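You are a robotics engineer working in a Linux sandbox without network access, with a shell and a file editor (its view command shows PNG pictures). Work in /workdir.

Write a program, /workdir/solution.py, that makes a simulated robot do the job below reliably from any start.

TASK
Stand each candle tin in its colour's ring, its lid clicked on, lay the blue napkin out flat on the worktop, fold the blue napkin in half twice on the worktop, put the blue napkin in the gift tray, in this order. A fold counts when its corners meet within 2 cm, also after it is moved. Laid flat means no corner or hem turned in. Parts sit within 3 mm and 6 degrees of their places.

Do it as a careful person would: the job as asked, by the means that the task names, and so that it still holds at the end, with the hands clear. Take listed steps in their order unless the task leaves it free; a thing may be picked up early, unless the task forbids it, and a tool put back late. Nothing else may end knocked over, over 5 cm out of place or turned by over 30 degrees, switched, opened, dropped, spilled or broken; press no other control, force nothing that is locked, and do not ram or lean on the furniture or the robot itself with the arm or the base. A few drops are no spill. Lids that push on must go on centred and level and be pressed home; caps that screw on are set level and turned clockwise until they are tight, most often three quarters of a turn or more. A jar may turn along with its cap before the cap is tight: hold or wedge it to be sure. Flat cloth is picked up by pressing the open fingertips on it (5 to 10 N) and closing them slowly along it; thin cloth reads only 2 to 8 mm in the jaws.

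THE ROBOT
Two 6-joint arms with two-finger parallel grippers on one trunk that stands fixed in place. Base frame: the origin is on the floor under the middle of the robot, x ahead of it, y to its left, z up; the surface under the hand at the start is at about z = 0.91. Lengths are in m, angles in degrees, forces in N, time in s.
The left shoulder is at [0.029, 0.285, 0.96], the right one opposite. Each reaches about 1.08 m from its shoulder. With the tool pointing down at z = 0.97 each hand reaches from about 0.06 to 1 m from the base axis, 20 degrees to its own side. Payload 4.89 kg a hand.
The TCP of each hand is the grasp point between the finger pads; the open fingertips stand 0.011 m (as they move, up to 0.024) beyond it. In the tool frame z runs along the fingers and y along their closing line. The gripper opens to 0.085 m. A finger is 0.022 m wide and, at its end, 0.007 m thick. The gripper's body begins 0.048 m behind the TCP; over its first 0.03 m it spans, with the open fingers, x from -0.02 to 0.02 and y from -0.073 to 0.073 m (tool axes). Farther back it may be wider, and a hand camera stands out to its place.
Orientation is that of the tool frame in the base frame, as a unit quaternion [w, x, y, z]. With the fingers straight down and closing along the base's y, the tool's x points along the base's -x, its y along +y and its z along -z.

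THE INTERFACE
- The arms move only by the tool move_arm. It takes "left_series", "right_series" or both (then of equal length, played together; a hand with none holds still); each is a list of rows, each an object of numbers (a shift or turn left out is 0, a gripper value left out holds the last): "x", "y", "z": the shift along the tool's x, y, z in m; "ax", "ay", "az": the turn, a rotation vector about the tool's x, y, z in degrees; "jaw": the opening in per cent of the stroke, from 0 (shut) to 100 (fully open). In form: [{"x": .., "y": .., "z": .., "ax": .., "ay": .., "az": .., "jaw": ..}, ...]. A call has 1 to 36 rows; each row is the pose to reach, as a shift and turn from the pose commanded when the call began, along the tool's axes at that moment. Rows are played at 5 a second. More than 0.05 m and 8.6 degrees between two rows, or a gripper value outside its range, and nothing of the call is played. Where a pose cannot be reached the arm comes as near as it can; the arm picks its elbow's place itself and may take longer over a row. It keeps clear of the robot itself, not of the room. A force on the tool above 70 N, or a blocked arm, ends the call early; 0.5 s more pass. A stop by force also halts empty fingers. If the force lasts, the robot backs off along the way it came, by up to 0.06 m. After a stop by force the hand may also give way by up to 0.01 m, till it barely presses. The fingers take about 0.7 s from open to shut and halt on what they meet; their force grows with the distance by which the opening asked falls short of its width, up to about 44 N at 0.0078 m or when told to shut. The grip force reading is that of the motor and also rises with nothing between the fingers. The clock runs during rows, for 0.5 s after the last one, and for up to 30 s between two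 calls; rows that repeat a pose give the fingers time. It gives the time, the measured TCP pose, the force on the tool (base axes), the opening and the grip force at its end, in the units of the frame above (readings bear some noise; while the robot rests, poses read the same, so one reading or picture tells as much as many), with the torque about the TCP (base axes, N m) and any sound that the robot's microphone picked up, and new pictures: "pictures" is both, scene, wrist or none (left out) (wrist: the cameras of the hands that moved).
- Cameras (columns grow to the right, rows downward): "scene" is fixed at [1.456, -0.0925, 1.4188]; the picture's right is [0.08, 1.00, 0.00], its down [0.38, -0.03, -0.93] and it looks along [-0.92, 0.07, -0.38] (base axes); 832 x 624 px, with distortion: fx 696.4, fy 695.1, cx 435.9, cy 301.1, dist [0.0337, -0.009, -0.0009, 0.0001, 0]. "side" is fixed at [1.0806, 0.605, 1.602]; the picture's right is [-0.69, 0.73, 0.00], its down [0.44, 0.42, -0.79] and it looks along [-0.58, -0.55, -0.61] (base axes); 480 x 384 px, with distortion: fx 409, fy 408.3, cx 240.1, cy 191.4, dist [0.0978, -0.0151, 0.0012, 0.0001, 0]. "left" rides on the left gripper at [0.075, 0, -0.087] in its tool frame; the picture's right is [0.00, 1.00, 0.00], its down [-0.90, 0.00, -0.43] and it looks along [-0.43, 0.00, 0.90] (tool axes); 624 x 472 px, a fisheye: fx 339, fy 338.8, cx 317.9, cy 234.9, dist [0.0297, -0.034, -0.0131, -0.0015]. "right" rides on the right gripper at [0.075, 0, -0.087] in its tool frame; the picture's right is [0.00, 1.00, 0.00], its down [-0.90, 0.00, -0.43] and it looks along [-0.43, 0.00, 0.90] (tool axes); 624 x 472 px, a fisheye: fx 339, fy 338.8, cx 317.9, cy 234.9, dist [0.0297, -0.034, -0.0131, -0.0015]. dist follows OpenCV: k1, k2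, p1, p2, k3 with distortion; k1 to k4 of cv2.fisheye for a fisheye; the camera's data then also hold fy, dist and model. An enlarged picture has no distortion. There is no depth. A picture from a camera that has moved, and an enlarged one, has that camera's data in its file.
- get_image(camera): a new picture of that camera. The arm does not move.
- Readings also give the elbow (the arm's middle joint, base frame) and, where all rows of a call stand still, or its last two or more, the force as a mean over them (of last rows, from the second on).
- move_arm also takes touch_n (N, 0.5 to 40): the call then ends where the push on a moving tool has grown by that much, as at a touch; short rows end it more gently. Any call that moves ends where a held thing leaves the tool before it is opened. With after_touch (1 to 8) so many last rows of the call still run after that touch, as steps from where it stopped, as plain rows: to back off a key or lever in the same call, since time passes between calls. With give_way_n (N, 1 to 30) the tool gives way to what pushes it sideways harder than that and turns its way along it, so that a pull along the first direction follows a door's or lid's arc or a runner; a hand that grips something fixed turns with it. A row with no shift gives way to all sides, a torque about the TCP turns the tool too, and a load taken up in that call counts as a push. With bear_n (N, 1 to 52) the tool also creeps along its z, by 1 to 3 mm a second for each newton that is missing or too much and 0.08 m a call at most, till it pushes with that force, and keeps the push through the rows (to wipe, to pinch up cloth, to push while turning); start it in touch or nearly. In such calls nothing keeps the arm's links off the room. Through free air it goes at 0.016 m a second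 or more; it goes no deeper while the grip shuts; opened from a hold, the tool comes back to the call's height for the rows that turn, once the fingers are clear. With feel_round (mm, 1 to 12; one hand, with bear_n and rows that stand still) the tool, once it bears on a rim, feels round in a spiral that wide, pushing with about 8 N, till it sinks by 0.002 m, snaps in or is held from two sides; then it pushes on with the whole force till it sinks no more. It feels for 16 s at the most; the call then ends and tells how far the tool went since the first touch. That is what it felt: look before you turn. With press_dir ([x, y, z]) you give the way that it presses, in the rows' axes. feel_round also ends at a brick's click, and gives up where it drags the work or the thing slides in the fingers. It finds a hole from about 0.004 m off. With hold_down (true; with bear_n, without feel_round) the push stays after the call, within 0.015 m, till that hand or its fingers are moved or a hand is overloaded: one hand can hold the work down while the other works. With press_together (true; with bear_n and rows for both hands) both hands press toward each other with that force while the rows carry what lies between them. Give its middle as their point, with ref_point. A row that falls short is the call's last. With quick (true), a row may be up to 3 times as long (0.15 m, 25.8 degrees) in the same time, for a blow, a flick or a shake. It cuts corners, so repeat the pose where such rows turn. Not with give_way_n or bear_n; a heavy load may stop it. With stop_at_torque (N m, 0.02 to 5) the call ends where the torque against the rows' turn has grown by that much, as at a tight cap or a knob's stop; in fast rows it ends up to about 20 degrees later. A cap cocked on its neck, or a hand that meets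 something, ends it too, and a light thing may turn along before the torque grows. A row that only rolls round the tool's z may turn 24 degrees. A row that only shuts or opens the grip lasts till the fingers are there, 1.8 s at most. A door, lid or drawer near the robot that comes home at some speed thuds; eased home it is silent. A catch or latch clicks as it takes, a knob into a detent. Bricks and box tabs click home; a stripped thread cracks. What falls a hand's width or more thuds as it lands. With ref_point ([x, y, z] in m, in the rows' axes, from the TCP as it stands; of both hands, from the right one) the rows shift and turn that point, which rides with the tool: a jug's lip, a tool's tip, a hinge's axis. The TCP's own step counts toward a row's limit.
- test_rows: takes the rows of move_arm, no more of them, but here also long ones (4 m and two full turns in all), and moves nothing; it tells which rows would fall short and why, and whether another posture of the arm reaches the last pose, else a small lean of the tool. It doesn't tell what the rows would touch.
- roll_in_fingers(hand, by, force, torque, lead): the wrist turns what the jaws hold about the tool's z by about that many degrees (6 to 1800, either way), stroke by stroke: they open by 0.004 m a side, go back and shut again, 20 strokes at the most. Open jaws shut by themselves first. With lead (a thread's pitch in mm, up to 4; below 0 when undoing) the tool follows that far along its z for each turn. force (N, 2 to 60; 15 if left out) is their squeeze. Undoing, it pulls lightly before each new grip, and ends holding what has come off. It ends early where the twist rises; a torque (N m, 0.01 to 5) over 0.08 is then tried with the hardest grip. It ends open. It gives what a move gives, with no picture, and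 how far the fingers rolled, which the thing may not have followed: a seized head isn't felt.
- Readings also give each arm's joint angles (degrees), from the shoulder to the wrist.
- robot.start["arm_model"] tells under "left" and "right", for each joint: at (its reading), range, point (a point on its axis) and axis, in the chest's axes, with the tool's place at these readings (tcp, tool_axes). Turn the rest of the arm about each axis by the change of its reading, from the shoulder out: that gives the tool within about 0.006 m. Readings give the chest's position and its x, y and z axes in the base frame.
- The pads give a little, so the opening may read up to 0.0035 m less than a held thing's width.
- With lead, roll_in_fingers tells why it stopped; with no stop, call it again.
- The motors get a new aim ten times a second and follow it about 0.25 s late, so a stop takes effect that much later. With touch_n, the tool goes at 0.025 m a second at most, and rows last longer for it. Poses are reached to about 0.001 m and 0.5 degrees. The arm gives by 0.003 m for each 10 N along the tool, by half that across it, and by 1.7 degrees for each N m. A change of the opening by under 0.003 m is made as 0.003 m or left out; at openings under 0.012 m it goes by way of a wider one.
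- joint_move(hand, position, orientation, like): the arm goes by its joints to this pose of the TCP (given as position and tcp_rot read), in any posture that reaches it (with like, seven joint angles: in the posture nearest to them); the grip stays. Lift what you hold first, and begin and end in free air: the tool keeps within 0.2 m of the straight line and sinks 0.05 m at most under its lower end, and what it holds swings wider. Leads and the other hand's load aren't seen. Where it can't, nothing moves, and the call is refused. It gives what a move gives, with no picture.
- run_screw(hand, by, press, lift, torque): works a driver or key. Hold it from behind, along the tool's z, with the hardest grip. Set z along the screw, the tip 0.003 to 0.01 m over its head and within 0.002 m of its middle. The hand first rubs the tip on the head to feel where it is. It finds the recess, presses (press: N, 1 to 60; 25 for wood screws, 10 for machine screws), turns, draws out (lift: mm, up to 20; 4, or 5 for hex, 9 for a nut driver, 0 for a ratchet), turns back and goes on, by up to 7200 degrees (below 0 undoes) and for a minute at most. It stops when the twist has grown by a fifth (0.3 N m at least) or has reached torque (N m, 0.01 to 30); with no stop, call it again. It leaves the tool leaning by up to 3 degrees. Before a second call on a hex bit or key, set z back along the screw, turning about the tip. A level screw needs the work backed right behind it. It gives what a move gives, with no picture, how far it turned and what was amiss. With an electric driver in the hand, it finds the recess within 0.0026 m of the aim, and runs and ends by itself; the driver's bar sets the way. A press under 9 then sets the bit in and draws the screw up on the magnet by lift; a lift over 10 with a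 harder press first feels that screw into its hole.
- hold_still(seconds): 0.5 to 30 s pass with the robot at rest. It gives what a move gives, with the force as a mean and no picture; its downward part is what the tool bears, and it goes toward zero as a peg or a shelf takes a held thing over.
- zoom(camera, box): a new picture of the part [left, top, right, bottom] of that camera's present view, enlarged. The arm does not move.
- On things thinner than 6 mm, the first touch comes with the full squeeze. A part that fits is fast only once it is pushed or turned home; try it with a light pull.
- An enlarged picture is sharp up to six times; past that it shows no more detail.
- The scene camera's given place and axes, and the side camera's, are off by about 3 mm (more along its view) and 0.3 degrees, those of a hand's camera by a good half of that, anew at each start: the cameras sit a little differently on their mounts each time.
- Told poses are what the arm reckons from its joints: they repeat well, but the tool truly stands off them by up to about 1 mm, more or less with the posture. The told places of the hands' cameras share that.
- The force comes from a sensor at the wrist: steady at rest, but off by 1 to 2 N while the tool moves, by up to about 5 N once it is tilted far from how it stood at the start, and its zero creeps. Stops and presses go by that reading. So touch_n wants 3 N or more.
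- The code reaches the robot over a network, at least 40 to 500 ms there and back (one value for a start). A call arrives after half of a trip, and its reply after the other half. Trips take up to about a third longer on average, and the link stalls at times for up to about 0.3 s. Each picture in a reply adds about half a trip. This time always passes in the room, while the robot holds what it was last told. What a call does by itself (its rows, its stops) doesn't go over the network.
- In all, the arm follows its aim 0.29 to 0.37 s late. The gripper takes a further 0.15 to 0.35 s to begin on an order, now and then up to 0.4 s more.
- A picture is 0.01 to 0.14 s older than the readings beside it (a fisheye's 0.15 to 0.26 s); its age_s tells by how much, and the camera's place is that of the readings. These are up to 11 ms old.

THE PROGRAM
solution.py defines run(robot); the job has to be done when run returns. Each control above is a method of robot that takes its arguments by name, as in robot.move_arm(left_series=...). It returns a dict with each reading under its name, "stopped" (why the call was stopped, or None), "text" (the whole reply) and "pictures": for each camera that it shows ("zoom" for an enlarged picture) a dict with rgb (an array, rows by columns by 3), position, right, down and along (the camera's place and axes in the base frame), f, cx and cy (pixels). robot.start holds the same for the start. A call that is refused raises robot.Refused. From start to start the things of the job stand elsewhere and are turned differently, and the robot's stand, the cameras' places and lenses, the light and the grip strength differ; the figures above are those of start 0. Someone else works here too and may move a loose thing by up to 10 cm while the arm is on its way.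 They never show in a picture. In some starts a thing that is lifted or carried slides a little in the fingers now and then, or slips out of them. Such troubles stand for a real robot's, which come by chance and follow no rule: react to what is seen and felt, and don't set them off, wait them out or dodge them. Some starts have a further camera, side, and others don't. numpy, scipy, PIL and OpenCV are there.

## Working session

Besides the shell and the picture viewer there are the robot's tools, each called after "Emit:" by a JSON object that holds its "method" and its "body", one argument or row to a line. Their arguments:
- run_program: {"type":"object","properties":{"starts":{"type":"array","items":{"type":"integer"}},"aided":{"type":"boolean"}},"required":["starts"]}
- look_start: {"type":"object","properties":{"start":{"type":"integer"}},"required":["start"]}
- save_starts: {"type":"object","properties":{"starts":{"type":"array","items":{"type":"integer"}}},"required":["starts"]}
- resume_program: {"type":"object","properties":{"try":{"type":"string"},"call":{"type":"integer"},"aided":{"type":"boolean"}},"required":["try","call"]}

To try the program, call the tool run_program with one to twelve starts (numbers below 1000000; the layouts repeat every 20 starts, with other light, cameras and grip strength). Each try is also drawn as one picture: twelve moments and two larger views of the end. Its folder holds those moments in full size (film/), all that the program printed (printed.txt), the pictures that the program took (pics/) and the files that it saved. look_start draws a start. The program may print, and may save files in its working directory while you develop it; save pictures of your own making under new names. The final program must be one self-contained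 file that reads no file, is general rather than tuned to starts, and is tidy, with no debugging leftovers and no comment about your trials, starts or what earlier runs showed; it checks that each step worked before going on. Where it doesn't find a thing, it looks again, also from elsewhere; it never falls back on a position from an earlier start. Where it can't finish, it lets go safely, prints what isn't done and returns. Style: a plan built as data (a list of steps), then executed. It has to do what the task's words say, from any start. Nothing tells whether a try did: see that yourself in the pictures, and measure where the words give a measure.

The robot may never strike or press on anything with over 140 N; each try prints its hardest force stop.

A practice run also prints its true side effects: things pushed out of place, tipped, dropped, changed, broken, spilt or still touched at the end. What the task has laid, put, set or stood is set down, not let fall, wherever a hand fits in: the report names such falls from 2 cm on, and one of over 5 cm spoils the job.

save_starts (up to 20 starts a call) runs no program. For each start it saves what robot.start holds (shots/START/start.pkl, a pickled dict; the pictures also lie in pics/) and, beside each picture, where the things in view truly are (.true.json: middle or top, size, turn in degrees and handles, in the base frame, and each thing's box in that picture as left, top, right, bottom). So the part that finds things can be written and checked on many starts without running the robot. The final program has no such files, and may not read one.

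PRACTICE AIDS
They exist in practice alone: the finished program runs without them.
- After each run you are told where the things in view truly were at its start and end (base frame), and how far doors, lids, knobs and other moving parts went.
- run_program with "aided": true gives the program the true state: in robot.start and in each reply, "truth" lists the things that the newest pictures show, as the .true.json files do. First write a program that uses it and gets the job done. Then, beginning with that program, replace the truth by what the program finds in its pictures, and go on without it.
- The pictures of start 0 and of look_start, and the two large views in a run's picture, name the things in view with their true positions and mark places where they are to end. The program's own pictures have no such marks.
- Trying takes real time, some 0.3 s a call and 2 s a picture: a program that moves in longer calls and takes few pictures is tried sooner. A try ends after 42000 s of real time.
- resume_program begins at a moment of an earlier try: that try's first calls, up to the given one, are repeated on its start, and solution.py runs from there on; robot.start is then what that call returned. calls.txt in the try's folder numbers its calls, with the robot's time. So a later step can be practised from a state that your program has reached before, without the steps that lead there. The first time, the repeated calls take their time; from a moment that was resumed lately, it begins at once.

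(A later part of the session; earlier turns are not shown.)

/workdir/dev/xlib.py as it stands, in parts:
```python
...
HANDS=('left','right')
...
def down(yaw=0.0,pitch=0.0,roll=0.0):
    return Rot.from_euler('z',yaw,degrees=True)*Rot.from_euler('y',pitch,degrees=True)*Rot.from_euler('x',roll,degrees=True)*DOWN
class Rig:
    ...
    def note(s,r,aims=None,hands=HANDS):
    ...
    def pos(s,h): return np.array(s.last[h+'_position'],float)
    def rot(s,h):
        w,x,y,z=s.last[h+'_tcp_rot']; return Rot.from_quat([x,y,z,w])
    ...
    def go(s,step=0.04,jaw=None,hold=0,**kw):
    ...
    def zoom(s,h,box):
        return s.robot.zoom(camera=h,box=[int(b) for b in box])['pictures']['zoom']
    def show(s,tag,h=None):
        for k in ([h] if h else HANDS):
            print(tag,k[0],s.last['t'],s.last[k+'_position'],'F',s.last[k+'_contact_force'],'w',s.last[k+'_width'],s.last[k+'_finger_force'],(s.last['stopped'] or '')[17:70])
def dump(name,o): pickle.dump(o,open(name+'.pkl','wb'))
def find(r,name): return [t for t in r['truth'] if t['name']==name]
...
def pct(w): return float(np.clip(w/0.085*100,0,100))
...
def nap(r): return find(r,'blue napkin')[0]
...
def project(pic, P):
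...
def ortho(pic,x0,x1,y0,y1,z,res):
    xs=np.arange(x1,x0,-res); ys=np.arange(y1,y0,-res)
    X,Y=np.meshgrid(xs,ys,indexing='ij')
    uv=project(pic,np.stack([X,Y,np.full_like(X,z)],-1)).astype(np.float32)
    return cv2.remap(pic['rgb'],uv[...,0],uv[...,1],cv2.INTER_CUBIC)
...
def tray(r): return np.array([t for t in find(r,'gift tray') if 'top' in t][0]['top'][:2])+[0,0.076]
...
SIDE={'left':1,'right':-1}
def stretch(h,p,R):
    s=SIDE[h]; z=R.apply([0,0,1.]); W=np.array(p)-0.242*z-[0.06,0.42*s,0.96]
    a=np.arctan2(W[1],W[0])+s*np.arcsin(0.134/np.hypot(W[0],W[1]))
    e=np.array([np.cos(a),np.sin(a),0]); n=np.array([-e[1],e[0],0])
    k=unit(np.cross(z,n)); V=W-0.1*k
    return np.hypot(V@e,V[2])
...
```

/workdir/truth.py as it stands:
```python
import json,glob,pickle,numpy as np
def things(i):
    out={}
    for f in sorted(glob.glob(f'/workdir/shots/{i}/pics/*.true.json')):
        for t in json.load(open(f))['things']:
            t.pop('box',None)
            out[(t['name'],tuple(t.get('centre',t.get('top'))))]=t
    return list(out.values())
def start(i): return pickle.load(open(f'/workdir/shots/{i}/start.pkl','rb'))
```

View /workdir/start0/pics/000_scene.png

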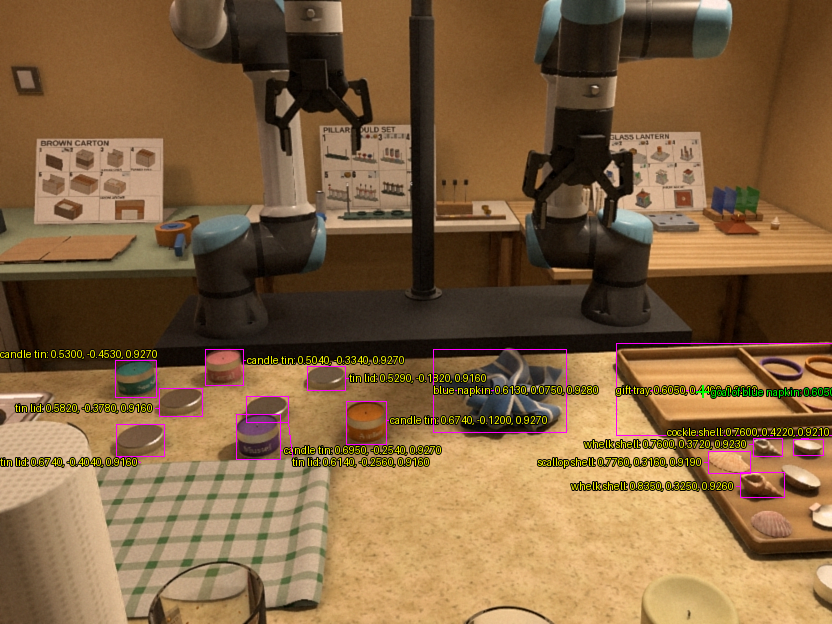

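```bash
cd /workdir && python3 -c "
from truth import *
for t in things(0): print(t)
" | cut -c1-420; ls runs/007_start16; cat runs/007_start16/printed.txt
```

```text
{'name': 'candle tin', 'centre': [0.53, -0.453, 0.927], 'size': [0.05, 0.05, 0.034], 'yaw': -87.0, 'tilt': 0, 'foot_top_z': [0.91, 0.944]}
{'name': 'candle tin', 'centre': [0.504, -0.334, 0.927], 'size': [0.05, 0.05, 0.034], 'yaw': 94.0, 'tilt': 0, 'foot_top_z': [0.91, 0.944]}
{'name': 'candle tin', 'centre': [0.674, -0.12, 0.927], 'size': [0.05, 0.05, 0.034], 'yaw': -10.0, 'tilt': 0, 'foot_top_z': [0.91, 0.944]}
{'name': 'candle tin', 'centre': [0.695, -0.254, 0.927], 'size': [0.05, 0.05, 0.034], 'yaw': 95.0, 'tilt': 0, 'foot_top_z': [0.91, 0.944]}
{'name': 'tin lid', 'centre': [0.529, -0.182, 0.916], 'size': [0.056, 0.056, 0.012], 'yaw': -97.0, 'tilt': 0, 'foot_top_z': [0.91, 0.922]}
{'name': 'tin lid', 'centre': [0.582, -0.378, 0.916], 'size': [0.056, 0.056, 0.012], 'yaw': -171.0, 'tilt': 0, 'foot_top_z': [0.91, 0.922]}
{'name': 'tin lid', 'centre': [0.614, -0.256, 0.916], 'size': [0.056, 0.056, 0.012], 'yaw': -176.0, 'tilt': 0, 'foot_top_z': [0.91, 0.922]}
{'name': 'tin lid', 'centre': [0.674, -0.404, 0.916], 'size': [0.056, 0.056, 0.012], 'yaw': 171.0, 'tilt': 0, 'foot_top_z': [0.91, 0.922]}
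{'name': 'blue napkin', 'centre': [0.613, 0.075, 0.928], 'corners': [[0.687, 0.114, 0.926], [0.521, 0.184, 0.911], [0.524, 0.01, 0.911], [0.671, 0.003, 0.911]], 'top_z': 0.969, 'own_corners': [[0.638, 0.116, 0.911], [0.683, 0.031, 0.911], [0.551, -0.025, 0.911], [0.521, 0.184, 0.911]], 'lies_open': 0.3}
{'name': 'worktop', 'top': [0.85, 0.12, 0.91], 'size': [1.24, 0.74], 'yaw': -90.0}
{'name': 'gift tray', 'top': [0.605, 0.364, 0.914], 'size': [0.186, 0.192], 'yaw': -90.0}
{'name': 'scallop shell', 'centre': [0.776, 0.316, 0.919], 'size': [0.048, 0.04, 0.009], 'yaw': -134.0, 'tilt': 0, 'foot_top_z': [0.915, 0.924]}
{'name': 'gift tray', 'centre': [0.605, 0.44, 0.922], 'size': [0.352, 0.206, 0.024], 'yaw': -90.0, 'tilt': 0, 'foot_top_z': [0.91, 0.934]}
{'name': 'whelk shell', 'centre': [0.76, 0.372, 0.923], 'size': [0.035, 0.017, 0.017], 'yaw': 64.0, 'tilt': 0, 'foot_top_z': [0.915, 0.932]}
{'name': 'whelk shell', 'centre': [0.835, 0.325, 0.926], 'size': [0.047, 0.023, 0.023], 'yaw': 69.0, 'tilt': 0, 'foot_top_z': [0.915, 0.938]}
{'name': 'cockle shell', 'centre': [0.76, 0.422, 0.921], 'size': [0.032, 0.028, 0.012], 'yaw': -74.0, 'tilt': 8, 'foot_top_z': [0.913, 0.929]}
calls.txt
film
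film.png
pics
printed.txt
s_1hang.jpg
s_2hang.jpg
solution.py
top01_start.jpg
top01_start.pkl
top02_flat.jpg
top02_flat.pkl
top03_fold1.jpg
top03_fold1.pkl
top04_fold2.jpg
top04_fold2.pkl
w_0open_left.jpg
w_0open_right.jpg
w_1pinch_left.jpg
w_1pinch_right.jpg
w_2before_left.jpg
w_2before_right.jpg
w_3under_left.jpg
w_3under_right.jpg
w_4shut_left.jpg
w_4shut_right.jpg
w_5pinch_left.jpg
w_5pinch_right.jpg
w_6laid_left.jpg
w_6laid_right.jpg
('Sin', 1, 0.04, 0.03, 30)
start [[0.676, 0.171, 0.911], [0.67, 0.097, 0.911], [0.554, 0.078, 0.91], [0.576, 0.273, 0.911]] 0.3 0.972 t 2.7
pinch 15.9 [(0.0064, 0.8), (0.0081, 0.1)] -> [(0.0017, 29.4), (0.002, 20.1)]
hw 0.11945
flat [[0.785, 0.26, 0.911], [0.764, -0.023, 0.915], [0.485, 0.0, 0.911], [0.519, 0.25, 0.913]] 0.89 0.927 t 36.1
pinch 46.7 [(0.0059, 1.1), (0.0076, 1.1)] -> [(0.002, 32.2), (0.002, 22.6)]
laid [(0.002, 31.5, [-0.4, 0.2, 1.4]), (0.002, 22.3, [-0.6, -0.1, 0.8])]
fold1 [[0.447, 0.269, 0.901], [0.444, -0.022, 0.899], [0.447, -0.024, 0.901], [0.442, 0.255, 0.916]] 0.5 0.919 t 59.3
box [[0.586, 0.255], [0.586, -0.03], [0.441, -0.03], [0.441, 0.255]] front 0.48
   short right [ 0.0032 -0.0007  0.0091]
under [(0.0599, 0.1, [0.2, 0.1, -0.1]), (0.0664, 18.8, [-26.2, -4.4, -21.1])]
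   short right [ 0.0016 -0.0004  0.0044]
shut [(0.0599, 0.1, [0.2, -0.4, -0.3]), (0.0056, 31.2, [-43.4, -5.6, -23.1])]
pinch 78.8 [(0.0067, 0.8)] -> [(0.0017, 26.5)]
   short right [ 0.0042  0.004  -0.0133]
hang [(0.0017, 25.9, [0.0, 0.3, -0.2]), (0.002, 31.2, [-0.1, -1.9, -0.3])]
laid [(0.0017, 26.8, [-0.1, -0.8, 0.8]), (0.002, 31.4, [-0.5, -2.0, -0.3])]
fold2 [[0.54, 0.108, 0.911], [0.512, 0.104, 0.911], [0.518, 0.101, 0.911], [0.528, 0.119, 0.911]] 0.25 0.941 t 99.7
real 606.2865045070648
```

```bash
cd /workdir && cat > dev/e7.py <<'EOF'
RING={'purple':(-.048,.060),'orange':(-.048,.134),'pink':(.048,.060),'teal':(.048,.134)}
HUE={'teal':175,'pink':350,'orange':25,'purple':280}
CNT=[0]
def save(g,h,name,at=None,half=0.045):
    r=g.robot.get_image(camera=h); p=r['pictures'][h]; o=dict(pic=p,truth=r['truth'],tcp=g.pos(h),rot=g.rot(h).as_quat(),w=g.last[h+'_width'],hand=h,at=at)
    if at is not None:
        uv=project(p,at); k=half*p['f']/np.linalg.norm(np.array(at)-p['position'])
        u=np.clip(uv[0],k,624-k); v=np.clip(uv[1],k,472-k); o['zoom']=g.zoom(h,[u-k,v-k,u+k,v+k])
    CNT[0]+=1; dump('p%02d_%s'%(CNT[0],name),o); return o
def nadir(g,h,q,yaw,z,jaw=None):
    R=down(yaw); p=np.array([q[0],q[1],z])-R.apply([0.075,0,0]); g.go(**{h:(p,R)},jaw=jaw,hold=1)
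def near(o,name,q): 
    L=[t for t in o['truth'] if t['name']==name]
    return min(L,key=lambda t:np.linalg.norm(np.array(t['centre'][:2])-q[:2]))
def best_yaw(q,others,pref):
    best=None
    for yaw in np.arange(pref-90,pref+91,10):
        d=down(yaw).apply([0,1,0])[:2]
        c=min([np.linalg.norm(q+s*d*0.045-o)-r for s in (1,-1) for o,r in others]+[0.03])
        sc=c-abs(yaw-pref)*1e-4
        if best is None or sc>best[0]: best=(sc,yaw)
    return best[1]
def pick(g,h,q,kind,others,rec):
    yaw=best_yaw(q,others,-60*SIDE[h])
    p=g.cmd[h][0]; g.go(**{h:([p[0],p[1],1.03],None)})
    nadir(g,h,q,yaw,1.03,jaw=pct(0.072))
    o=save(g,h,'look_'+kind[-3:],[*q,0.944 if 'candle' in kind else 0.922]) if rec else g.robot.get_image(camera=h)
    t=near(o,kind,q); 
    if np.linalg.norm(t['centre'][:2]-q)>0.003: print('MOVED',q,t)
    q=np.array(t['centre'][:2]); z=0.946 if 'candle' in kind else 0.932
    g.go(**{h:[([*q,1.01],down(yaw)),([*q,z+0.02],None)]}); r=g.go(**{h:([*q,z],None)},touch_n=6,step=0.01)
    g.go(**{h:g.cmd[h]},jaw=pct(0.04),hold=3); g.show('grip '+kind,h)
    if rec: save(g,h,'grip_'+kind[-3:],[*q,0.944 if 'candle' in kind else 0.922])
    g.go(**{h:([*q,z+0.075],None)})
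    return z
def run(robot):
    g=Rig(robot); t0=time.time()
    g.go(left=([0.56,0.30,1.27],down()),right=([0.56,-0.35,1.27],down()))
    a=save(g,'left','survey'); b=save(g,'right','survey'); T=tray(a); N=nap(a if find(a,'blue napkin') else b); front=T[0]-0.125
    items=[[t['name'],np.array(t['centre'][:2]),None] for t in b['truth'] if t['name'] in ('candle tin','tin lid')]
    print(len(items),'items',T)
    for it in items:
        if it[0]=='candle tin':
            im=ortho(b['pic'],it[1][0]-.012,it[1][0]+.012,it[1][1]-.012,it[1][1]+.012,0.94,0.001)
            c=np.median(im.reshape(-1,3),0); hh=cv2.cvtColor(c.astype(np.uint8)[None,None],cv2.COLOR_RGB2HSV)[0,0,0]*2.
            it[2]=min(HUE,key=lambda k:abs((HUE[k]-hh+180)%360-180)); print(it,c,hh)
    for yaw in (-90,0,90): nadir(g,'left',T+[0,0.097],yaw,1.05); save(g,'left','rings%d'%yaw,[*(T+[0,0.097]),0.922],0.095)
    nadir(g,'left',T+[0,0.097],0,1.05)
    items.sort(key=lambda it:(it[0],-it[1][1]))
    ang=np.random.default_rng(int(T[0]*1000+T[1]*7000)).uniform(0,6.28)
    colours=[it[2] for it in items[:4]]
    for k,it in enumerate(items):
        kind,q,col=it; others=[(o[1],0.028) for o in items[k+1:]]+[(np.array(N['centre'][:2]),0.09)]+[(np.array(c[:2]),0.01) for c in N['corners']]
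        if stretch('left',[*q,1.03],down())>0.78:
            G=[np.array([x,y]) for x in np.arange(front+0.05,front+0.3,0.01) for y in np.arange(-0.3,T[1]-0.25,0.01)]
            G=[p for p in G if max(stretch(h,[*p,1.03],down()) for h in HANDS)<0.76]
            s=max(G,key=lambda p:min(0.08,min(np.linalg.norm(p-o)-r for o,r in others))-0.02*abs(p[1]-q[1]))
            z=pick(g,'right',q,kind,others,k%4==3); yaw=best_yaw(s,others,60)
            r=g.go(right=[([*s,z+0.075],down(yaw)),([*s,z+0.008],None)]); g.show('relay','right')
            g.go(right=([*s,z-0.004],None),touch_n=3,step=0.004)
            g.go(right=g.cmd['right'],jaw=pct(0.07),hold=2)
            g.go(right=[([*s,1.04],None),([0.55,-0.4,1.08],down(30))]); q=s
        z=pick(g,'left',q,kind,others,True)
        tin='candle' in kind; c=T+RING[colours[k%4]]
        nadir(g,'left',c,-90,z+0.075); g.show('carried','left')
        o=save(g,'left','target_'+kind[-3:],[*c,0.922 if tin else 0.948]); save(g,'left','held_'+kind[-3:],g.pos('left'))
        if not tin: t=near(o,'candle tin',c); print('tin at',np.round(np.array(t['centre'][:2])-c,4),t['foot_top_z'],t['tilt']); c=np.array(t['centre'][:2])
        off=([0,.0015,.003,.004] if tin else [0,.001,.002,.003])[k%4]*np.array([np.cos(ang+k),np.sin(ang+k)]); print('--',kind,colours[k%4],'off',np.round(off,4)); c=c+off
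        zz=z+0.004 if tin else z+0.028
        g.go(left=[([*c,z+0.06],None),([*c,zz+0.016],None)],hold=1)
        r=g.go(left=([*c,zz-0.004],None),touch_n=4,step=0.003); print('touch dz',round(g.cmd['left'][0][2]-zz,4),r['left_contact_force'],r['left_moment'],[x for x in r if 'sound' in x],r['text'][-200:] if k in (0,4) else '')
        if tin and g.cmd['left'][0][2]-zz>0.004:
            r=g.note(robot.move_arm(left_series=[{}]*3,bear_n=8,feel_round=5),None,['left']); print('feel',r['t'],np.round(g.pos('left')-[*c,zz],4),r['stopped'],r['text'][:300])
        if not tin:
            r=g.note(robot.move_arm(left_series=[{}]*5,bear_n=20),None,['left']); print('bear20',r['t'],np.round(g.cmd['left'][0]-[*c,zz],4),r['left_contact_force'],'click' in r['text'])
            if 'click' not in r['text']:
                r=g.note(robot.move_arm(left_series=[{}]*5,bear_n=45),None,['left']); print('bear45',r['t'],np.round(g.cmd['left'][0]-[*c,zz],4),r['left_contact_force'],'click' in r['text'])
            if 'click' not in r['text']:
                g.go(left=(g.pos('left')+[0,0,0.001],None))
                r=g.note(robot.move_arm(left_series=[{}]*3,bear_n=45,feel_round=4),None,['left']); print('feel',r['t'],np.round(g.cmd['left'][0]-[*c,zz],4),r['stopped'],r['text'][:300])
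            else: print(r['text'] if k==4 else '')
        g.go(left=(g.pos('left'),None),hold=1); g.go(left=g.cmd['left'],jaw=pct(0.066),hold=2)
        g.go(left=([*c,1.03],None)); nadir(g,'left',c,-90,1.03)
        o=save(g,'left','after_'+kind[-3:],[*c,0.948]); t=near(o,kind,c); print('result',np.round(np.array(t['centre'][:2])-T-RING[colours[k%4]],4),t['foot_top_z'],t['tilt'],'tray',tray(o)-T,'t',g.last['t'],round(time.time()-t0))
EOF
cat dev/xlib.py dev/e7.py > solution.py && python3 -c "import ast;ast.parse(open('solution.py').read())"
```

```text
(no output)
```

Emit:
{"method": "run_program", "body": {
  "starts": [0,4,12,18],
  "aided": true
}}

```text
start 0: the program ran to its end; ended at 491 s after 289 calls; force stops 0; side effects: none; picture: runs/008_start0/film.png
truly, at the start (base frame, m): candle tin middle [0.53, -0.453, 0.927], turned -87.0 degrees; candle tin middle [0.504, -0.334, 0.927], turned 94.0 degrees; candle tin middle [0.674, -0.12, 0.927], turned -10.0 degrees; candle tin middle [0.695, -0.254, 0.927], turned 95.0 degrees; tin lid middle [0.529, -0.182, 0.916], turned -97.0 degrees; tin lid middle [0.582, -0.378, 0.916], turned -171.0 degrees; tin lid middle [0.614, -0.256, 0.916], turned -176.0 degrees; tin lid middle [0.674, -0.404, 0.916], turned 171.0 degrees; blue napkin middle [0.613, 0.075, 0.928], its own corners [[0.638, 0.116, 0.911], [0.683, 0.031, 0.911], [0.551, -0.025, 0.911], [0.521, 0.184, 0.911]], 30% lying open; worktop top [0.85, 0.12, 0.91], turned -90.0 degrees; gift tray top [0.605, 0.364, 0.914], turned -90.0 degrees; scallop shell middle [0.776, 0.316, 0.919], turned -134.0 degrees; gift tray middle [0.605, 0.44, 0.922], turned -90.0 degrees; whelk shell middle [0.76, 0.372, 0.923], turned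 64.0 degrees; whelk shell middle [0.835, 0.325, 0.926], turned 69.0 degrees; cockle shell middle [0.76, 0.422, 0.921], turned -74.0 degrees
truly, at the end (base frame, m): candle tin middle [0.655, 0.573, 0.932], turned -114.0 degrees; candle tin middle [0.564, 0.671, 0.935], turned 1.0 degrees; candle tin middle [0.562, 0.577, 0.932], turned -14.0 degrees; candle tin middle [0.558, 0.505, 0.932], turned 89.0 degrees; tin lid middle [0.562, 0.577, 0.945], turned -115.0 degrees; tin lid middle [0.559, 0.571, 0.958], turned 168.0 degrees; tin lid middle [0.559, 0.505, 0.946], turned 146.0 degrees; tin lid middle [0.655, 0.573, 0.945], turned 146.0 degrees; blue napkin middle [0.613, 0.075, 0.928], its own corners [[0.638, 0.116, 0.911], [0.683, 0.031, 0.911], [0.551, -0.025, 0.911], [0.521, 0.184, 0.911]], 30% lying open; worktop top [0.85, 0.12, 0.91], turned -90.0 degrees; gift tray top [0.601, 0.366, 0.914], turned -92.0 degrees; gift tray middle [0.604, 0.442, 0.922], turned -92.0 degrees; scallop shell middle [0.768, 0.488, 0.92], turned -86.0 degrees; cockle shell middle [0.76, 0.422, 0.921], turned -74.0 degrees; whelk shell middle [0.76, 0.372, 0.923], turned 64.0 degrees; whelk shell middle [0.83, 0.491, 0.926], turned -51.0 degrees
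truly, parts that move: kitchen scale tare button slides from 0 (shut) to 2 (open) mm: -0 at the start, -0 to -0 on the way, -0 at the end; top linen drawer unit drawer slides from 0 (shut) to 475 (open) mm: -0 at the start, -0 to -0 on the way, -0 at the end; second linen drawer unit drawer slides from 0 (shut) to 475 (open) mm: 0 at the start, 0 to 0 on the way, 0 at the end
[-1.4, 0.3, 24.8] False
feel 346.6 [-0.0037 -0.0002 -0.0118] None t: 346.6
left_position: [0.5568, 0.5005, 0.9503]
left_tcp_rot: [-0.002, 0.707, 0.707, 0.001]
left_contact_force: [2.7, 1.3, 6.9]
left_mean force: [0.08, -0.18, 7.74]
left_moment: [0.06, 0.07, -0.03]
left_width: 0.0555
left_finger_force: 43.5
left_joint angles: [-24.5, 5.8, 0.0, 113.3, 119.1, 90.3, -
result [ 0.001 -0.001] [0.94, 0.953] 0 tray [-0.001 -0.002] t 352.1 1010
grip tin lid r 361.1 [0.5823, -0.3779, 0.933] F [-0.5, 0.0, 1.2] w 0.0555 44.3 
relay r 364.3 [0.5289, -0.2297, 0.9398] F [0.1, -0.1, 0.6] w 0.0555 43.8 
   short left [ 0.0008 -0.0105 -0.0018]
grip tin lid l 382.2 [0.5296, -0.2294, 0.9323] F [-0.5, -0.3, 0.1] w 0.0545 43.1 
carried l 388.7 [0.5565, 0.4997, 1.0067] F [-0.2, -0.3, -0.2] w 0.0545 44.1 
tin at [ 0.002 -0.002] [0.915, 0.949] 0
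-- tin lid orange off [-0.0018 -0.0009]
touch dz 0.0136 [0.1, -0.2, 0.5] [0.02, -0.01, 0.0] [] 
bear20 394.3 [-0.0002  0.0007  0.0076] [-2.4, -1.1, 19.8] False
bear45 396.1 [ 0.0013  0.0011 -0.0034] [-5.6, -1.8, 43.0] False
feel 414.1 [0.0009 0.0013 0.008 ] None t: 414.1
left_position: [0.5581, 0.5721, 0.9705]
left_tcp_rot: [0.005, 0.695, 0.719, 0.008]
left_contact_force: [0.1, -1.6, 8.4]
left_mean force: [0.32, -0.51, 7.97]
left_moment: [0.06, -0.27, -0.05]
left_width: 0.0548
left_finger_force: 43.3
left_joint angles: [-32.1, 6.3, 0.0, 109.7, 117.0, 89.7, 
result [ 0.    -0.003] [0.948, 0.968] 7 tray [-0.002  0.003] t 420.0 1251
grip tin lid r 429.8 [0.6734, -0.4052, 0.9318] F [0.4, -0.4, 1.3] w 0.0555 44.0 
relay r 433.9 [0.5296, -0.2304, 0.9401] F [-0.3, 0.2, 1.2] w 0.0555 43.5 
   short left [ 0.0087 -0.0098 -0.0036]
grip tin lid l 451.8 [0.5308, -0.2297, 0.9321] F [0.0, 0.0, 0.9] w 0.0553 44.2 
carried l 458.3 [0.6534, 0.499, 1.0086] F [-0.1, -0.7, -0.4] w 0.0553 44.4 
tin at [0.002 0.001] [0.915, 0.949] 0
-- tin lid teal off [-0.0003 -0.003 ]
touch dz 0.0105 [-0.2, -0.3, 0.7] [0.02, -0.07, -0.01] [] 
bear20 464.5 [ 0.0014  0.0003 -0.0011] [-2.5, 1.1, 18.3] False
bear45 466.2 [ 0.0015  0.0005 -0.0228] [-3.5, 0.3, 22.8] False
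feel 484.2 [-0.0001 -0.0003 -0.0179] None t: 484.2
left_position: [0.6551, 0.5718, 0.9444]
left_tcp_rot: [0.001, 0.711, 0.703, 0.003]
left_contact_force: [3.3, 0.4, 7.6]
left_mean force: [-0.19, -0.16, 7.92]
left_moment: [0.11, 0.12, -0.05]
left_width: 0.054
left_finger_force: 44.0
left_joint angles: [-26.9, 20.1, 0.0, 96.1, 116.6, 90.0, -1
result [ 0.002 -0.001] [0.939, 0.951] 0 tray [-0.004  0.002] t 490.6 1494

start 4: the program ran to its end; ended at 561 s after 298 calls; force stops 0; side effects: none; picture: runs/008_start4/film.png
truly, at the start (base frame, m): candle tin middle [0.617, -0.143, 0.927], turned 99.0 degrees; candle tin middle [0.681, -0.27, 0.927], turned -58.0 degrees; candle tin middle [0.87, -0.085, 0.927], turned -103.0 degrees; candle tin middle [0.775, -0.306, 0.927], turned -32.0 degrees; tin lid middle [0.637, -0.356, 0.916], turned -95.0 degrees; tin lid middle [0.647, -0.498, 0.916], turned 29.0 degrees; tin lid middle [0.734, -0.384, 0.916], turned -91.0 degrees; tin lid middle [0.735, -0.478, 0.916], turned 178.0 degrees; blue napkin middle [0.761, 0.003, 0.927], its own corners [[0.781, 0.041, 0.911], [0.82, -0.043, 0.911], [0.726, -0.091, 0.911], [0.669, 0.101, 0.911]], 29% lying open; worktop top [0.95, 0.12, 0.91], turned -90.0 degrees; gift tray top [0.705, 0.364, 0.914], turned -90.0 degrees; gift tray middle [0.705, 0.44, 0.922], turned -90.0 degrees; whelk shell middle [0.86, 0.372, 0.923], turned 64.0 degrees; cockle shell middle [0.86, 0.422, 0.921], turned -74.0 degrees; scallop shell middle [0.876, 0.316, 0.919], turned -134.0 degrees; scallop shell middle [0.868, 0.488, 0.92], turned -86.0 degrees
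truly, at the end (base frame, m): candle tin middle [0.742, 0.569, 0.932], turned 71.0 degrees; candle tin middle [0.648, 0.697, 0.927], turned 78.0 degrees; candle tin middle [0.649, 0.568, 0.932], turned 92.0 degrees; candle tin middle [0.662, 0.488, 0.941], turned -66.0 degrees; tin lid middle [0.649, 0.568, 0.945], turned -115.0 degrees; tin lid middle [0.662, 0.488, 0.954], turned -11.0 degrees; tin lid middle [0.739, -0.383, 0.916], turned -81.0 degrees; tin lid middle [0.647, 0.574, 0.958], turned 151.0 degrees; blue napkin middle [0.76, 0.003, 0.926], its own corners [[0.781, 0.041, 0.911], [0.82, -0.043, 0.911], [0.726, -0.092, 0.911], [0.669, 0.101, 0.911]], 29% lying open; worktop top [0.95, 0.12, 0.91], turned -90.0 degrees; gift tray top [0.695, 0.359, 0.914], turned -90.0 degrees; gift tray middle [0.695, 0.435, 0.922], turned -90.0 degrees; cockle shell middle [0.86, 0.422, 0.921], turned -74.0 degrees; whelk shell middle [0.86, 0.372, 0.923], turned 64.0 degrees; scallop shell middle [0.868, 0.488, 0.92], turned -86.0 degrees; scallop shell middle [0.876, 0.316, 0.919], turned -134.0 degrees
truly, parts that move: kitchen scale tare button slides from 0 (shut) to 2 (open) mm: -0 at the start, -0 to -0 on the way, -0 at the end; top linen drawer unit drawer slides from 0 (shut) to 475 (open) mm: -0 at the start, -0 to -0 on the way, -0 at the end
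now the measured one t: 393.4
left_position: [0.7437, 0.5713, 0.9718]
left_tcp_rot: [0.002, 0.707, 0.707, 0.003]
left_contact_force: [-0.3, -0.4, 0.2]
left_mean force: [-0.65, 0.24, 10.29]
left_moment: [0.1, -0.03, 0.02]
left_width: 0.0411
left_finger_force: 0.0
left_joint angles: [-23.5, 29.8, 0.0, 77.4, 107.5, 89.9, -
result [-0.101 -0.004] [0.939, 0.951] 0 tray [-0.007 -0.003] t 400.2 1078
grip tin lid r 411.9 [0.7344, -0.4778, 0.9324] F [0.8, -0.2, 1.3] w 0.0551 40.4 
relay r 416.6 [0.6296, -0.1396, 0.9397] F [0.8, -0.3, 0.8] w 0.0547 41.0 
   short left [-0.0004 -0.0079  0.0006]
grip tin lid l 437.2 [0.6314, -0.1396, 0.9316] F [-0.3, 0.2, 0.3] w 0.0551 40.9 
carried l 444.2 [0.6557, 0.4995, 1.0068] F [-0.3, -0.6, -0.4] w 0.0551 40.4 
tin at [-0.005 -0.004] [0.915, 0.949] 0
-- tin lid orange off [0.0002 0.002 ]
touch dz 0.0126 [-0.7, 0.0, 1.3] [-0.02, -0.08, 0.03] [] 
bear20 451.8 [-0.001   0.0005  0.0069] [-3.1, -0.9, 19.3] False
bear45 453.8 [ 0.0001  0.0007 -0.0033] [-6.3, -2.4, 42.2] False
   short left [-0.      0.0002  0.0045]
feel 472.3 [-0.0007 -0.0008  0.0087] None t: 472.3
left_position: [0.6515, 0.5715, 0.9712]
left_tcp_rot: [0.002, 0.705, 0.71, 0.005]
left_contact_force: [0.5, 2.0, 8.4]
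left_mean force: [0.06, 0.19, 8.09]
left_moment: [0.01, -0.34, 0.09]
left_width: 0.0558
left_finger_force: 40.3
left_joint angles: [-27.1, 18.1, 0.0, 94.8, 113.5, 90.0, -116
result [-0.007 -0.001] [0.948, 0.968] 6 tray [-0.007 -0.005] t 479.5 1336
grip tin lid r 491.7 [0.6468, -0.4969, 0.9325] F [1.4, 0.3, 1.5] w 0.0547 40.7 
relay r 497.5 [0.6288, -0.1391, 0.9407] F [1.1, 0.2, 0.6] w 0.0547 40.8 
   short left [ 0.0084 -0.001   0.0001]
grip tin lid l 518.1 [0.6312, -0.1412, 0.9332] F [-0.6, -0.1, 0.8] w 0.0558 40.8 
carried l 524.9 [0.6573, 0.424, 1.0078] F [-0.3, -0.6, 0.2] w 0.0551 40.7 
tin at [ 0.009 -0.014] [0.924, 0.958] 0
-- tin lid purple off [-0.0024  0.0018]
touch dz 0.0193 [0.0, 0.5, 0.0] [-0.07, 0.01, 0.03] [] 
bear20 532.5 [ 0.0013 -0.0011  0.0058] [-3.0, -1.2, 18.8] False
bear45 534.5 [ 0.0013 -0.0002 -0.0129] [-2.6, -0.5, 24.1] False
feel 553.0 [-0.0003 -0.001  -0.0083] None t: 553.0
left_position: [0.6635, 0.4868, 0.9543]
left_tcp_rot: [0.001, 0.707, 0.708, 0.002]
left_contact_force: [1.1, -0.2, 8.8]
left_mean force: [-0.3, 0.32, 8.01]
left_moment: [-0.02, -0.06, 0.01]
left_width: 0.0541
left_finger_force: 40.6
left_joint angles: [-19.0, 18.7, 0.0, 96.5, 115.4, 90.1, -
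result [ 0.005 -0.012] [0.948, 0.96] 0 tray [-0.01  -0.005] t 559.6 1577

start 12: the program ran to its end; ended at 600 s after 310 calls; force stops 0; side effects: none; picture: runs/008_start12/film.png
truly, at the start (base frame, m): candle tin middle [0.574, -0.284, 0.927], turned -104.0 degrees; candle tin middle [0.565, -0.378, 0.927], turned 134.0 degrees; candle tin middle [0.541, -0.488, 0.927], turned -23.0 degrees; candle tin middle [0.653, -0.337, 0.927], turned 3.0 degrees; tin lid middle [0.621, -0.484, 0.916], turned -97.0 degrees; tin lid middle [0.59, -0.574, 0.916], turned -89.0 degrees; tin lid middle [0.725, -0.436, 0.916], turned -168.0 degrees; tin lid middle [0.687, -0.585, 0.916], turned -119.0 degrees; blue napkin middle [0.707, -0.093, 0.929], its own corners [[0.732, -0.063, 0.911], [0.777, -0.11, 0.911], [0.655, -0.191, 0.911], [0.609, -0.011, 0.911]], 29% lying open; worktop top [0.9, 0.02, 0.91], turned -90.0 degrees; gift tray top [0.655, 0.264, 0.914], turned -90.0 degrees; tea towel middle [0.89, -0.425, 0.913], its own corners [[0.776, -0.592, 0.911], [0.781, -0.59, 0.913], [0.78, -0.583, 0.914], [0.78, -0.579, 0.916]], 27% lying open; top linen drawer unit drawer middle [0.742, -0.355, 0.776], slid to -0.0 (shut 0.0, open 0.475)
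truly, at the end (base frame, m): candle tin middle [0.704, 0.454, 0.932], turned -103.0 degrees; candle tin middle [0.609, 0.456, 0.932], turned 112.0 degrees; candle tin middle [0.618, 0.555, 0.935], turned -1.0 degrees; candle tin middle [0.607, 0.384, 0.932], turned -24.0 degrees; tin lid middle [0.607, 0.384, 0.945], turned -124.0 degrees; tin lid middle [0.61, 0.471, 0.949], turned -122.0 degrees; tin lid middle [0.704, 0.454, 0.945], turned 166.0 degrees; tin lid middle [0.61, 0.457, 0.964], turned -146.0 degrees; blue napkin middle [0.707, -0.093, 0.929], its own corners [[0.732, -0.063, 0.911], [0.777, -0.11, 0.911], [0.655, -0.191, 0.911], [0.609, -0.011, 0.911]], 29% lying open; worktop top [0.9, 0.02, 0.91], turned -90.0 degrees; gift tray top [0.649, 0.247, 0.914], turned -92.0 degrees; gift tray middle [0.651, 0.323, 0.922], turned -92.0 degrees; scallop shell middle [0.818, 0.388, 0.92], turned -86.0 degrees; cockle shell middle [0.81, 0.322, 0.921], turned -74.0 degrees; whelk shell middle [0.81, 0.272, 0.923], turned 64.0 degrees; whelk shell middle [0.88, 0.391, 0.926], turned -51.0 degrees
truly, parts that move: top linen drawer unit drawer slides from 0 (shut) to 475 (open) mm: -0 at the start, -0 to -0 on the way, -0 at the end; kitchen scale tare button slides from 0 (shut) to 2 (open) mm: -0 at the start, -0 to -0 on the way, -0 at the end
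44]
left_tcp_rot: [0.0, 0.708, 0.707, 0.004]
left_contact_force: [0.7, 2.2, 8.2]
left_mean force: [-0.4, 0.07, 8.53]
left_moment: [-0.06, -0.26, 0.07]
left_width: 0.054
left_finger_force: 36.9
left_joint angles: [-9.9, 12.1, 0.0, 106.9, 119.4, 90.2, -99.9]
result [ 0.001 -0.018] [0.939, 0.951] 0 tray [-0.003 -0.019] t 442.2 1244
grip tin lid r 453.4 [0.5908, -0.5738, 0.9318] F [0.4, 0.6, 0.2] w 0.0547 36.6 
relay r 459.6 [0.647, 0.0803, 0.9391] F [0.6, 0.2, -0.6] w 0.0547 37.1 
MOVED [0.65 0.08] {'name': 'tin lid', 'centre': [0.647, 0.08, 0.916], 'size': [0.056, 0.056, 0.012], 'yaw': -89.0, 'tilt': 0, 'foot_top_z': [0.91, 0.922]}
grip tin lid l 479.4 [0.6485, 0.0798, 0.9308] F [-0.4, 0.3, 0.6] w 0.0552 36.7 
carried l 485.1 [0.6055, 0.3982, 1.0056] F [0.0, -0.1, -0.1] w 0.0552 36.9 
tin at [ 0.007 -0.007] [0.949, 0.983] 0
-- tin lid orange off [0.0008 0.0018]
touch dz 0.0094 [-0.4, -0.4, 1.3] [0.03, -0.03, 0.04] [] 
bear20 492.7 [-0.0016 -0.0003  0.0008] [-0.7, 1.4, 18.1] False
bear45 494.7 [-0.0015 -0.     -0.0139] [-4.1, -1.3, 26.3] False
feel 513.2 [-0.0033 -0.0001 -0.0088] None t: 513.2
left_position: [0.6117, 0.4687, 0.9541]
left_tcp_rot: [-0.001, 0.705, 0.709, -0.003]
left_contact_force: [1.5, 0.0, 9.5]
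left_mean force: [-0.32, -0.09, 8.67]
left_moment: [-0.1, 0.05, 0.01]
left_width: 0.0545
left_finger_force: 36.7
left_joint angles: [-19.1, 12.3, 0.0, 104.9, 116.8, 89.9,
result [ 0.004 -0.004] [0.926, 0.972] 27 tray [-0.004 -0.018] t 519.8 1496
grip tin lid r 532.2 [0.6878, -0.585, 0.9319] F [0.3, 0.2, 0.5] w 0.0556 36.3 
relay r 539.6 [0.6495, 0.0796, 0.9389] F [0.1, 0.2, -0.2] w 0.0556 36.5 
grip tin lid l 559.2 [0.6502, 0.0795, 0.9323] F [0.0, -0.3, 1.0] w 0.0547 36.8 
carried l 564.7 [0.6069, 0.399, 1.0065] F [-0.2, -0.2, 0.5] w 0.0547 36.8 
tin at [ 0.003 -0.019] [0.915, 0.949] 0
-- tin lid orange off [-0.0017  0.0025]
touch dz 0.0202 [1.4, -0.2, 1.7] [0.07, -0.05, 0.04] [] 
bear20 572.3 [0.0001 0.0003 0.0147] [0.6, -0.6, 20.4] False
bear45 574.3 [ 0.0018 -0.0001  0.0011] [-1.6, -4.3, 37.1] False
   short left [ 0.0011 -0.0004  0.0043]
feel 592.7 [ 0.0015 -0.0009  0.0098] None t: 592.7
left_position: [0.6098, 0.4572, 0.9723]
left_tcp_rot: [-0.003, 0.711, 0.703, 0.0]
left_contact_force: [-0.2, 3.9, 8.2]
left_mean force: [-0.28, 0.0, 8.64]
left_moment: [0.02, -0.03, 0.06]
left_width: 0.0545
left_finger_force: 36.3
left_joint angles: [-17.8, 10.7, 0.0, 103.8, 114.4, 90.2, -1
result [ 0.003 -0.017] [0.953, 0.975] 8 tray [-0.006 -0.017] t 599.1 1799

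start 18: the program ran to its end; ended at 564 s after 276 calls; force stops 1, the hardest at 76 N; side effects: none; picture: runs/008_start18/film.png
truly, at the start (base frame, m): candle tin middle [0.478, -0.135, 0.927], turned 152.0 degrees; candle tin middle [0.493, -0.224, 0.927], turned -65.0 degrees; candle tin middle [0.59, -0.089, 0.927], turned 176.0 degrees; candle tin middle [0.637, -0.246, 0.927], turned -158.0 degrees; tin lid middle [0.475, -0.359, 0.916], turned 3.0 degrees; tin lid middle [0.497, -0.45, 0.916], turned -20.0 degrees; tin lid middle [0.579, -0.353, 0.916], turned -89.0 degrees; tin lid middle [0.618, -0.438, 0.916], turned 161.0 degrees; blue napkin middle [0.61, 0.111, 0.928], its own corners [[0.612, 0.16, 0.92], [0.683, 0.104, 0.911], [0.598, -0.003, 0.911], [0.475, 0.168, 0.911]], 32% lying open; worktop top [0.8, 0.17, 0.91], turned -90.0 degrees; gift tray top [0.555, 0.414, 0.914], turned -90.0 degrees; gift tray middle [0.555, 0.49, 0.922], turned -90.0 degrees; scallop shell middle [0.726, 0.366, 0.919], turned -134.0 degrees; whelk shell middle [0.711, 0.422, 0.923], turned 64.0 degrees; cockle shell middle [0.71, 0.472, 0.921], turned -74.0 degrees; tea towel middle [0.79, -0.275, 0.913], its own corners [[0.676, -0.442, 0.911], [0.681, -0.44, 0.913], [0.68, -0.434, 0.914], [0.68, -0.429, 0.916]], 27% lying open
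truly, at the end (base frame, m): candle tin middle [0.606, 0.606, 0.932], turned 112.0 degrees; candle tin middle [0.51, 0.716, 0.935], turned 177.0 degrees; candle tin middle [0.513, 0.617, 0.932], turned 143.0 degrees; candle tin middle [0.506, 0.544, 0.932], turned 170.0 degrees; tin lid middle [0.606, 0.606, 0.945], turned -36.0 degrees; tin lid middle [0.506, 0.544, 0.945], turned -56.0 degrees; tin lid middle [0.513, 0.617, 0.945], turned -125.0 degrees; tin lid middle [0.513, 0.613, 0.958], turned 128.0 degrees; blue napkin middle [0.61, 0.111, 0.928], its own corners [[0.612, 0.16, 0.92], [0.683, 0.104, 0.911], [0.598, -0.003, 0.911], [0.475, 0.168, 0.911]], 32% lying open; worktop top [0.8, 0.17, 0.91], turned -90.0 degrees; gift tray top [0.538, 0.404, 0.914], turned -96.0 degrees; gift tray middle [0.546, 0.479, 0.922], turned -96.0 degrees; cockle shell middle [0.71, 0.472, 0.921], turned -74.0 degrees; whelk shell middle [0.711, 0.422, 0.923], turned 64.0 degrees; scallop shell middle [0.718, 0.538, 0.92], turned -86.0 degrees; scallop shell middle [0.726, 0.366, 0.919], turned -134.0 degrees
truly, parts that move: kitchen scale tare button slides from 0 (shut) to 2 (open) mm: -0 at the start, -0 to -0 on the way, -0 at the end; top linen drawer unit drawer slides from 0 (shut) to 475 (open) mm: -0 at the start, -0 to -0 on the way, -0 at the end
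sition: [0.6042, 0.6123, 0.9445]
left_tcp_rot: [-0.002, 0.71, 0.704, 0.002]
left_contact_force: [1.0, -0.4, 6.5]
left_mean force: [-0.21, -0.28, 7.57]
left_moment: [0.02, -0.11, -0.07]
left_width: 0.054
left_finger_force: 40.6
left_joint angles: [-32.8, 15.6, 0.0, 102.2, 118.0, 90.2,
result [ 0.001 -0.013] [0.939, 0.951] 0 tray [-0.013 -0.008] t 396.4 1127
grip tin lid r 408.2 [0.6173, -0.4389, 0.9338] F [0.3, 0.3, 0.9] w 0.0544 41.2 
relay r 412.3 [0.4792, -0.2603, 0.9409] F [0.0, 0.5, 1.0] w 0.0544 40.4 
   short left [-0.0168  0.0089 -0.0117]
   short left [ 0.0168 -0.0265  0.0018]
grip tin lid l 434.6 [0.4802, -0.2587, 0.9321] F [-1.3, 0.6, 0.2] w 0.0556 41.4 
carried l 442.9 [0.5058, 0.5493, 1.0078] F [-0.1, -0.2, -0.5] w 0.0556 40.5 
tin at [ 0.004 -0.006] [0.915, 0.949] 0
-- tin lid orange off [-0.0004 -0.002 ]
touch dz 0.0154 [0.1, -0.8, -0.4] [0.13, 0.01, 0.0] [] 
bear20 451.1 [-0.0002  0.0004  0.0072] [-3.9, -2.0, 19.7] False
bear45 453.1 [ 0.0009  0.0008 -0.005 ] [-1.2, -2.7, 37.9] False
   short left [0.0005 0.0001 0.0042]
feel 471.7 [-0.0006  0.0006  0.0046] None t: 471.7
left_position: [0.5103, 0.6165, 0.9669]
left_tcp_rot: [0.003, 0.708, 0.706, 0.006]
left_contact_force: [2.1, -1.2, 7.6]
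left_mean force: [0.11, -0.41, 7.8]
left_moment: [0.02, -0.32, -0.02]
left_width: 0.0556
left_finger_force: 41.2
left_joint angles: [-39.5, 2.7, 0.0, 114.2, 117.6, 89.8, -
result [ 0.003 -0.006] [0.939, 0.951] 0 tray [-0.015 -0.008] t 478.3 1419
grip tin lid r 490.9 [0.4978, -0.4508, 0.9329] F [1.5, 0.2, 1.7] w 0.0548 41.2 
relay r 496.1 [0.4811, -0.2605, 0.9401] F [0.7, -0.6, 0.1] w 0.0548 40.6 
   short left [ 0.0076 -0.0153 -0.0024]
grip tin lid l 518.3 [0.481, -0.2612, 0.9322] F [-0.6, 0.1, 0.1] w 0.0552 40.4 
carried l 526.2 [0.5055, 0.4752, 1.0077] F [-0.2, 0.1, -0.1] w 0.0552 40.9 
tin at [-0.002 -0.004] [0.915, 0.949] 0
-- tin lid purple off [ 0.0021 -0.0021]
touch dz 0.0122 [-0.2, -0.2, -0.1] [0.04, -0.03, 0.01] [] 
bear20 534.6 [-0.0009  0.0005 -0.0002] [-2.6, 1.1, 18.8] False
bear45 536.7 [-0.0006  0.0007 -0.0217] [-2.9, 1.0, 23.1] False
feel 555.2 [-0.0008 -0.0001 -0.0174] None t: 555.2
left_position: [0.5064, 0.5442, 0.9453]
left_tcp_rot: [0.0, 0.711, 0.703, 0.004]
left_contact_force: [0.7, 2.6, 8.9]
left_mean force: [0.09, 0.06, 7.66]
left_moment: [0.06, -0.01, 0.01]
left_width: 0.054
left_finger_force: 41.3
left_joint angles: [-32.3, 0.5, 0.0, 119.9, 120.8, 90.1, -123.0
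result [-0.001 -0.006] [0.939, 0.951] 0 tray [-0.017 -0.01 ] t 562.1 1692
```

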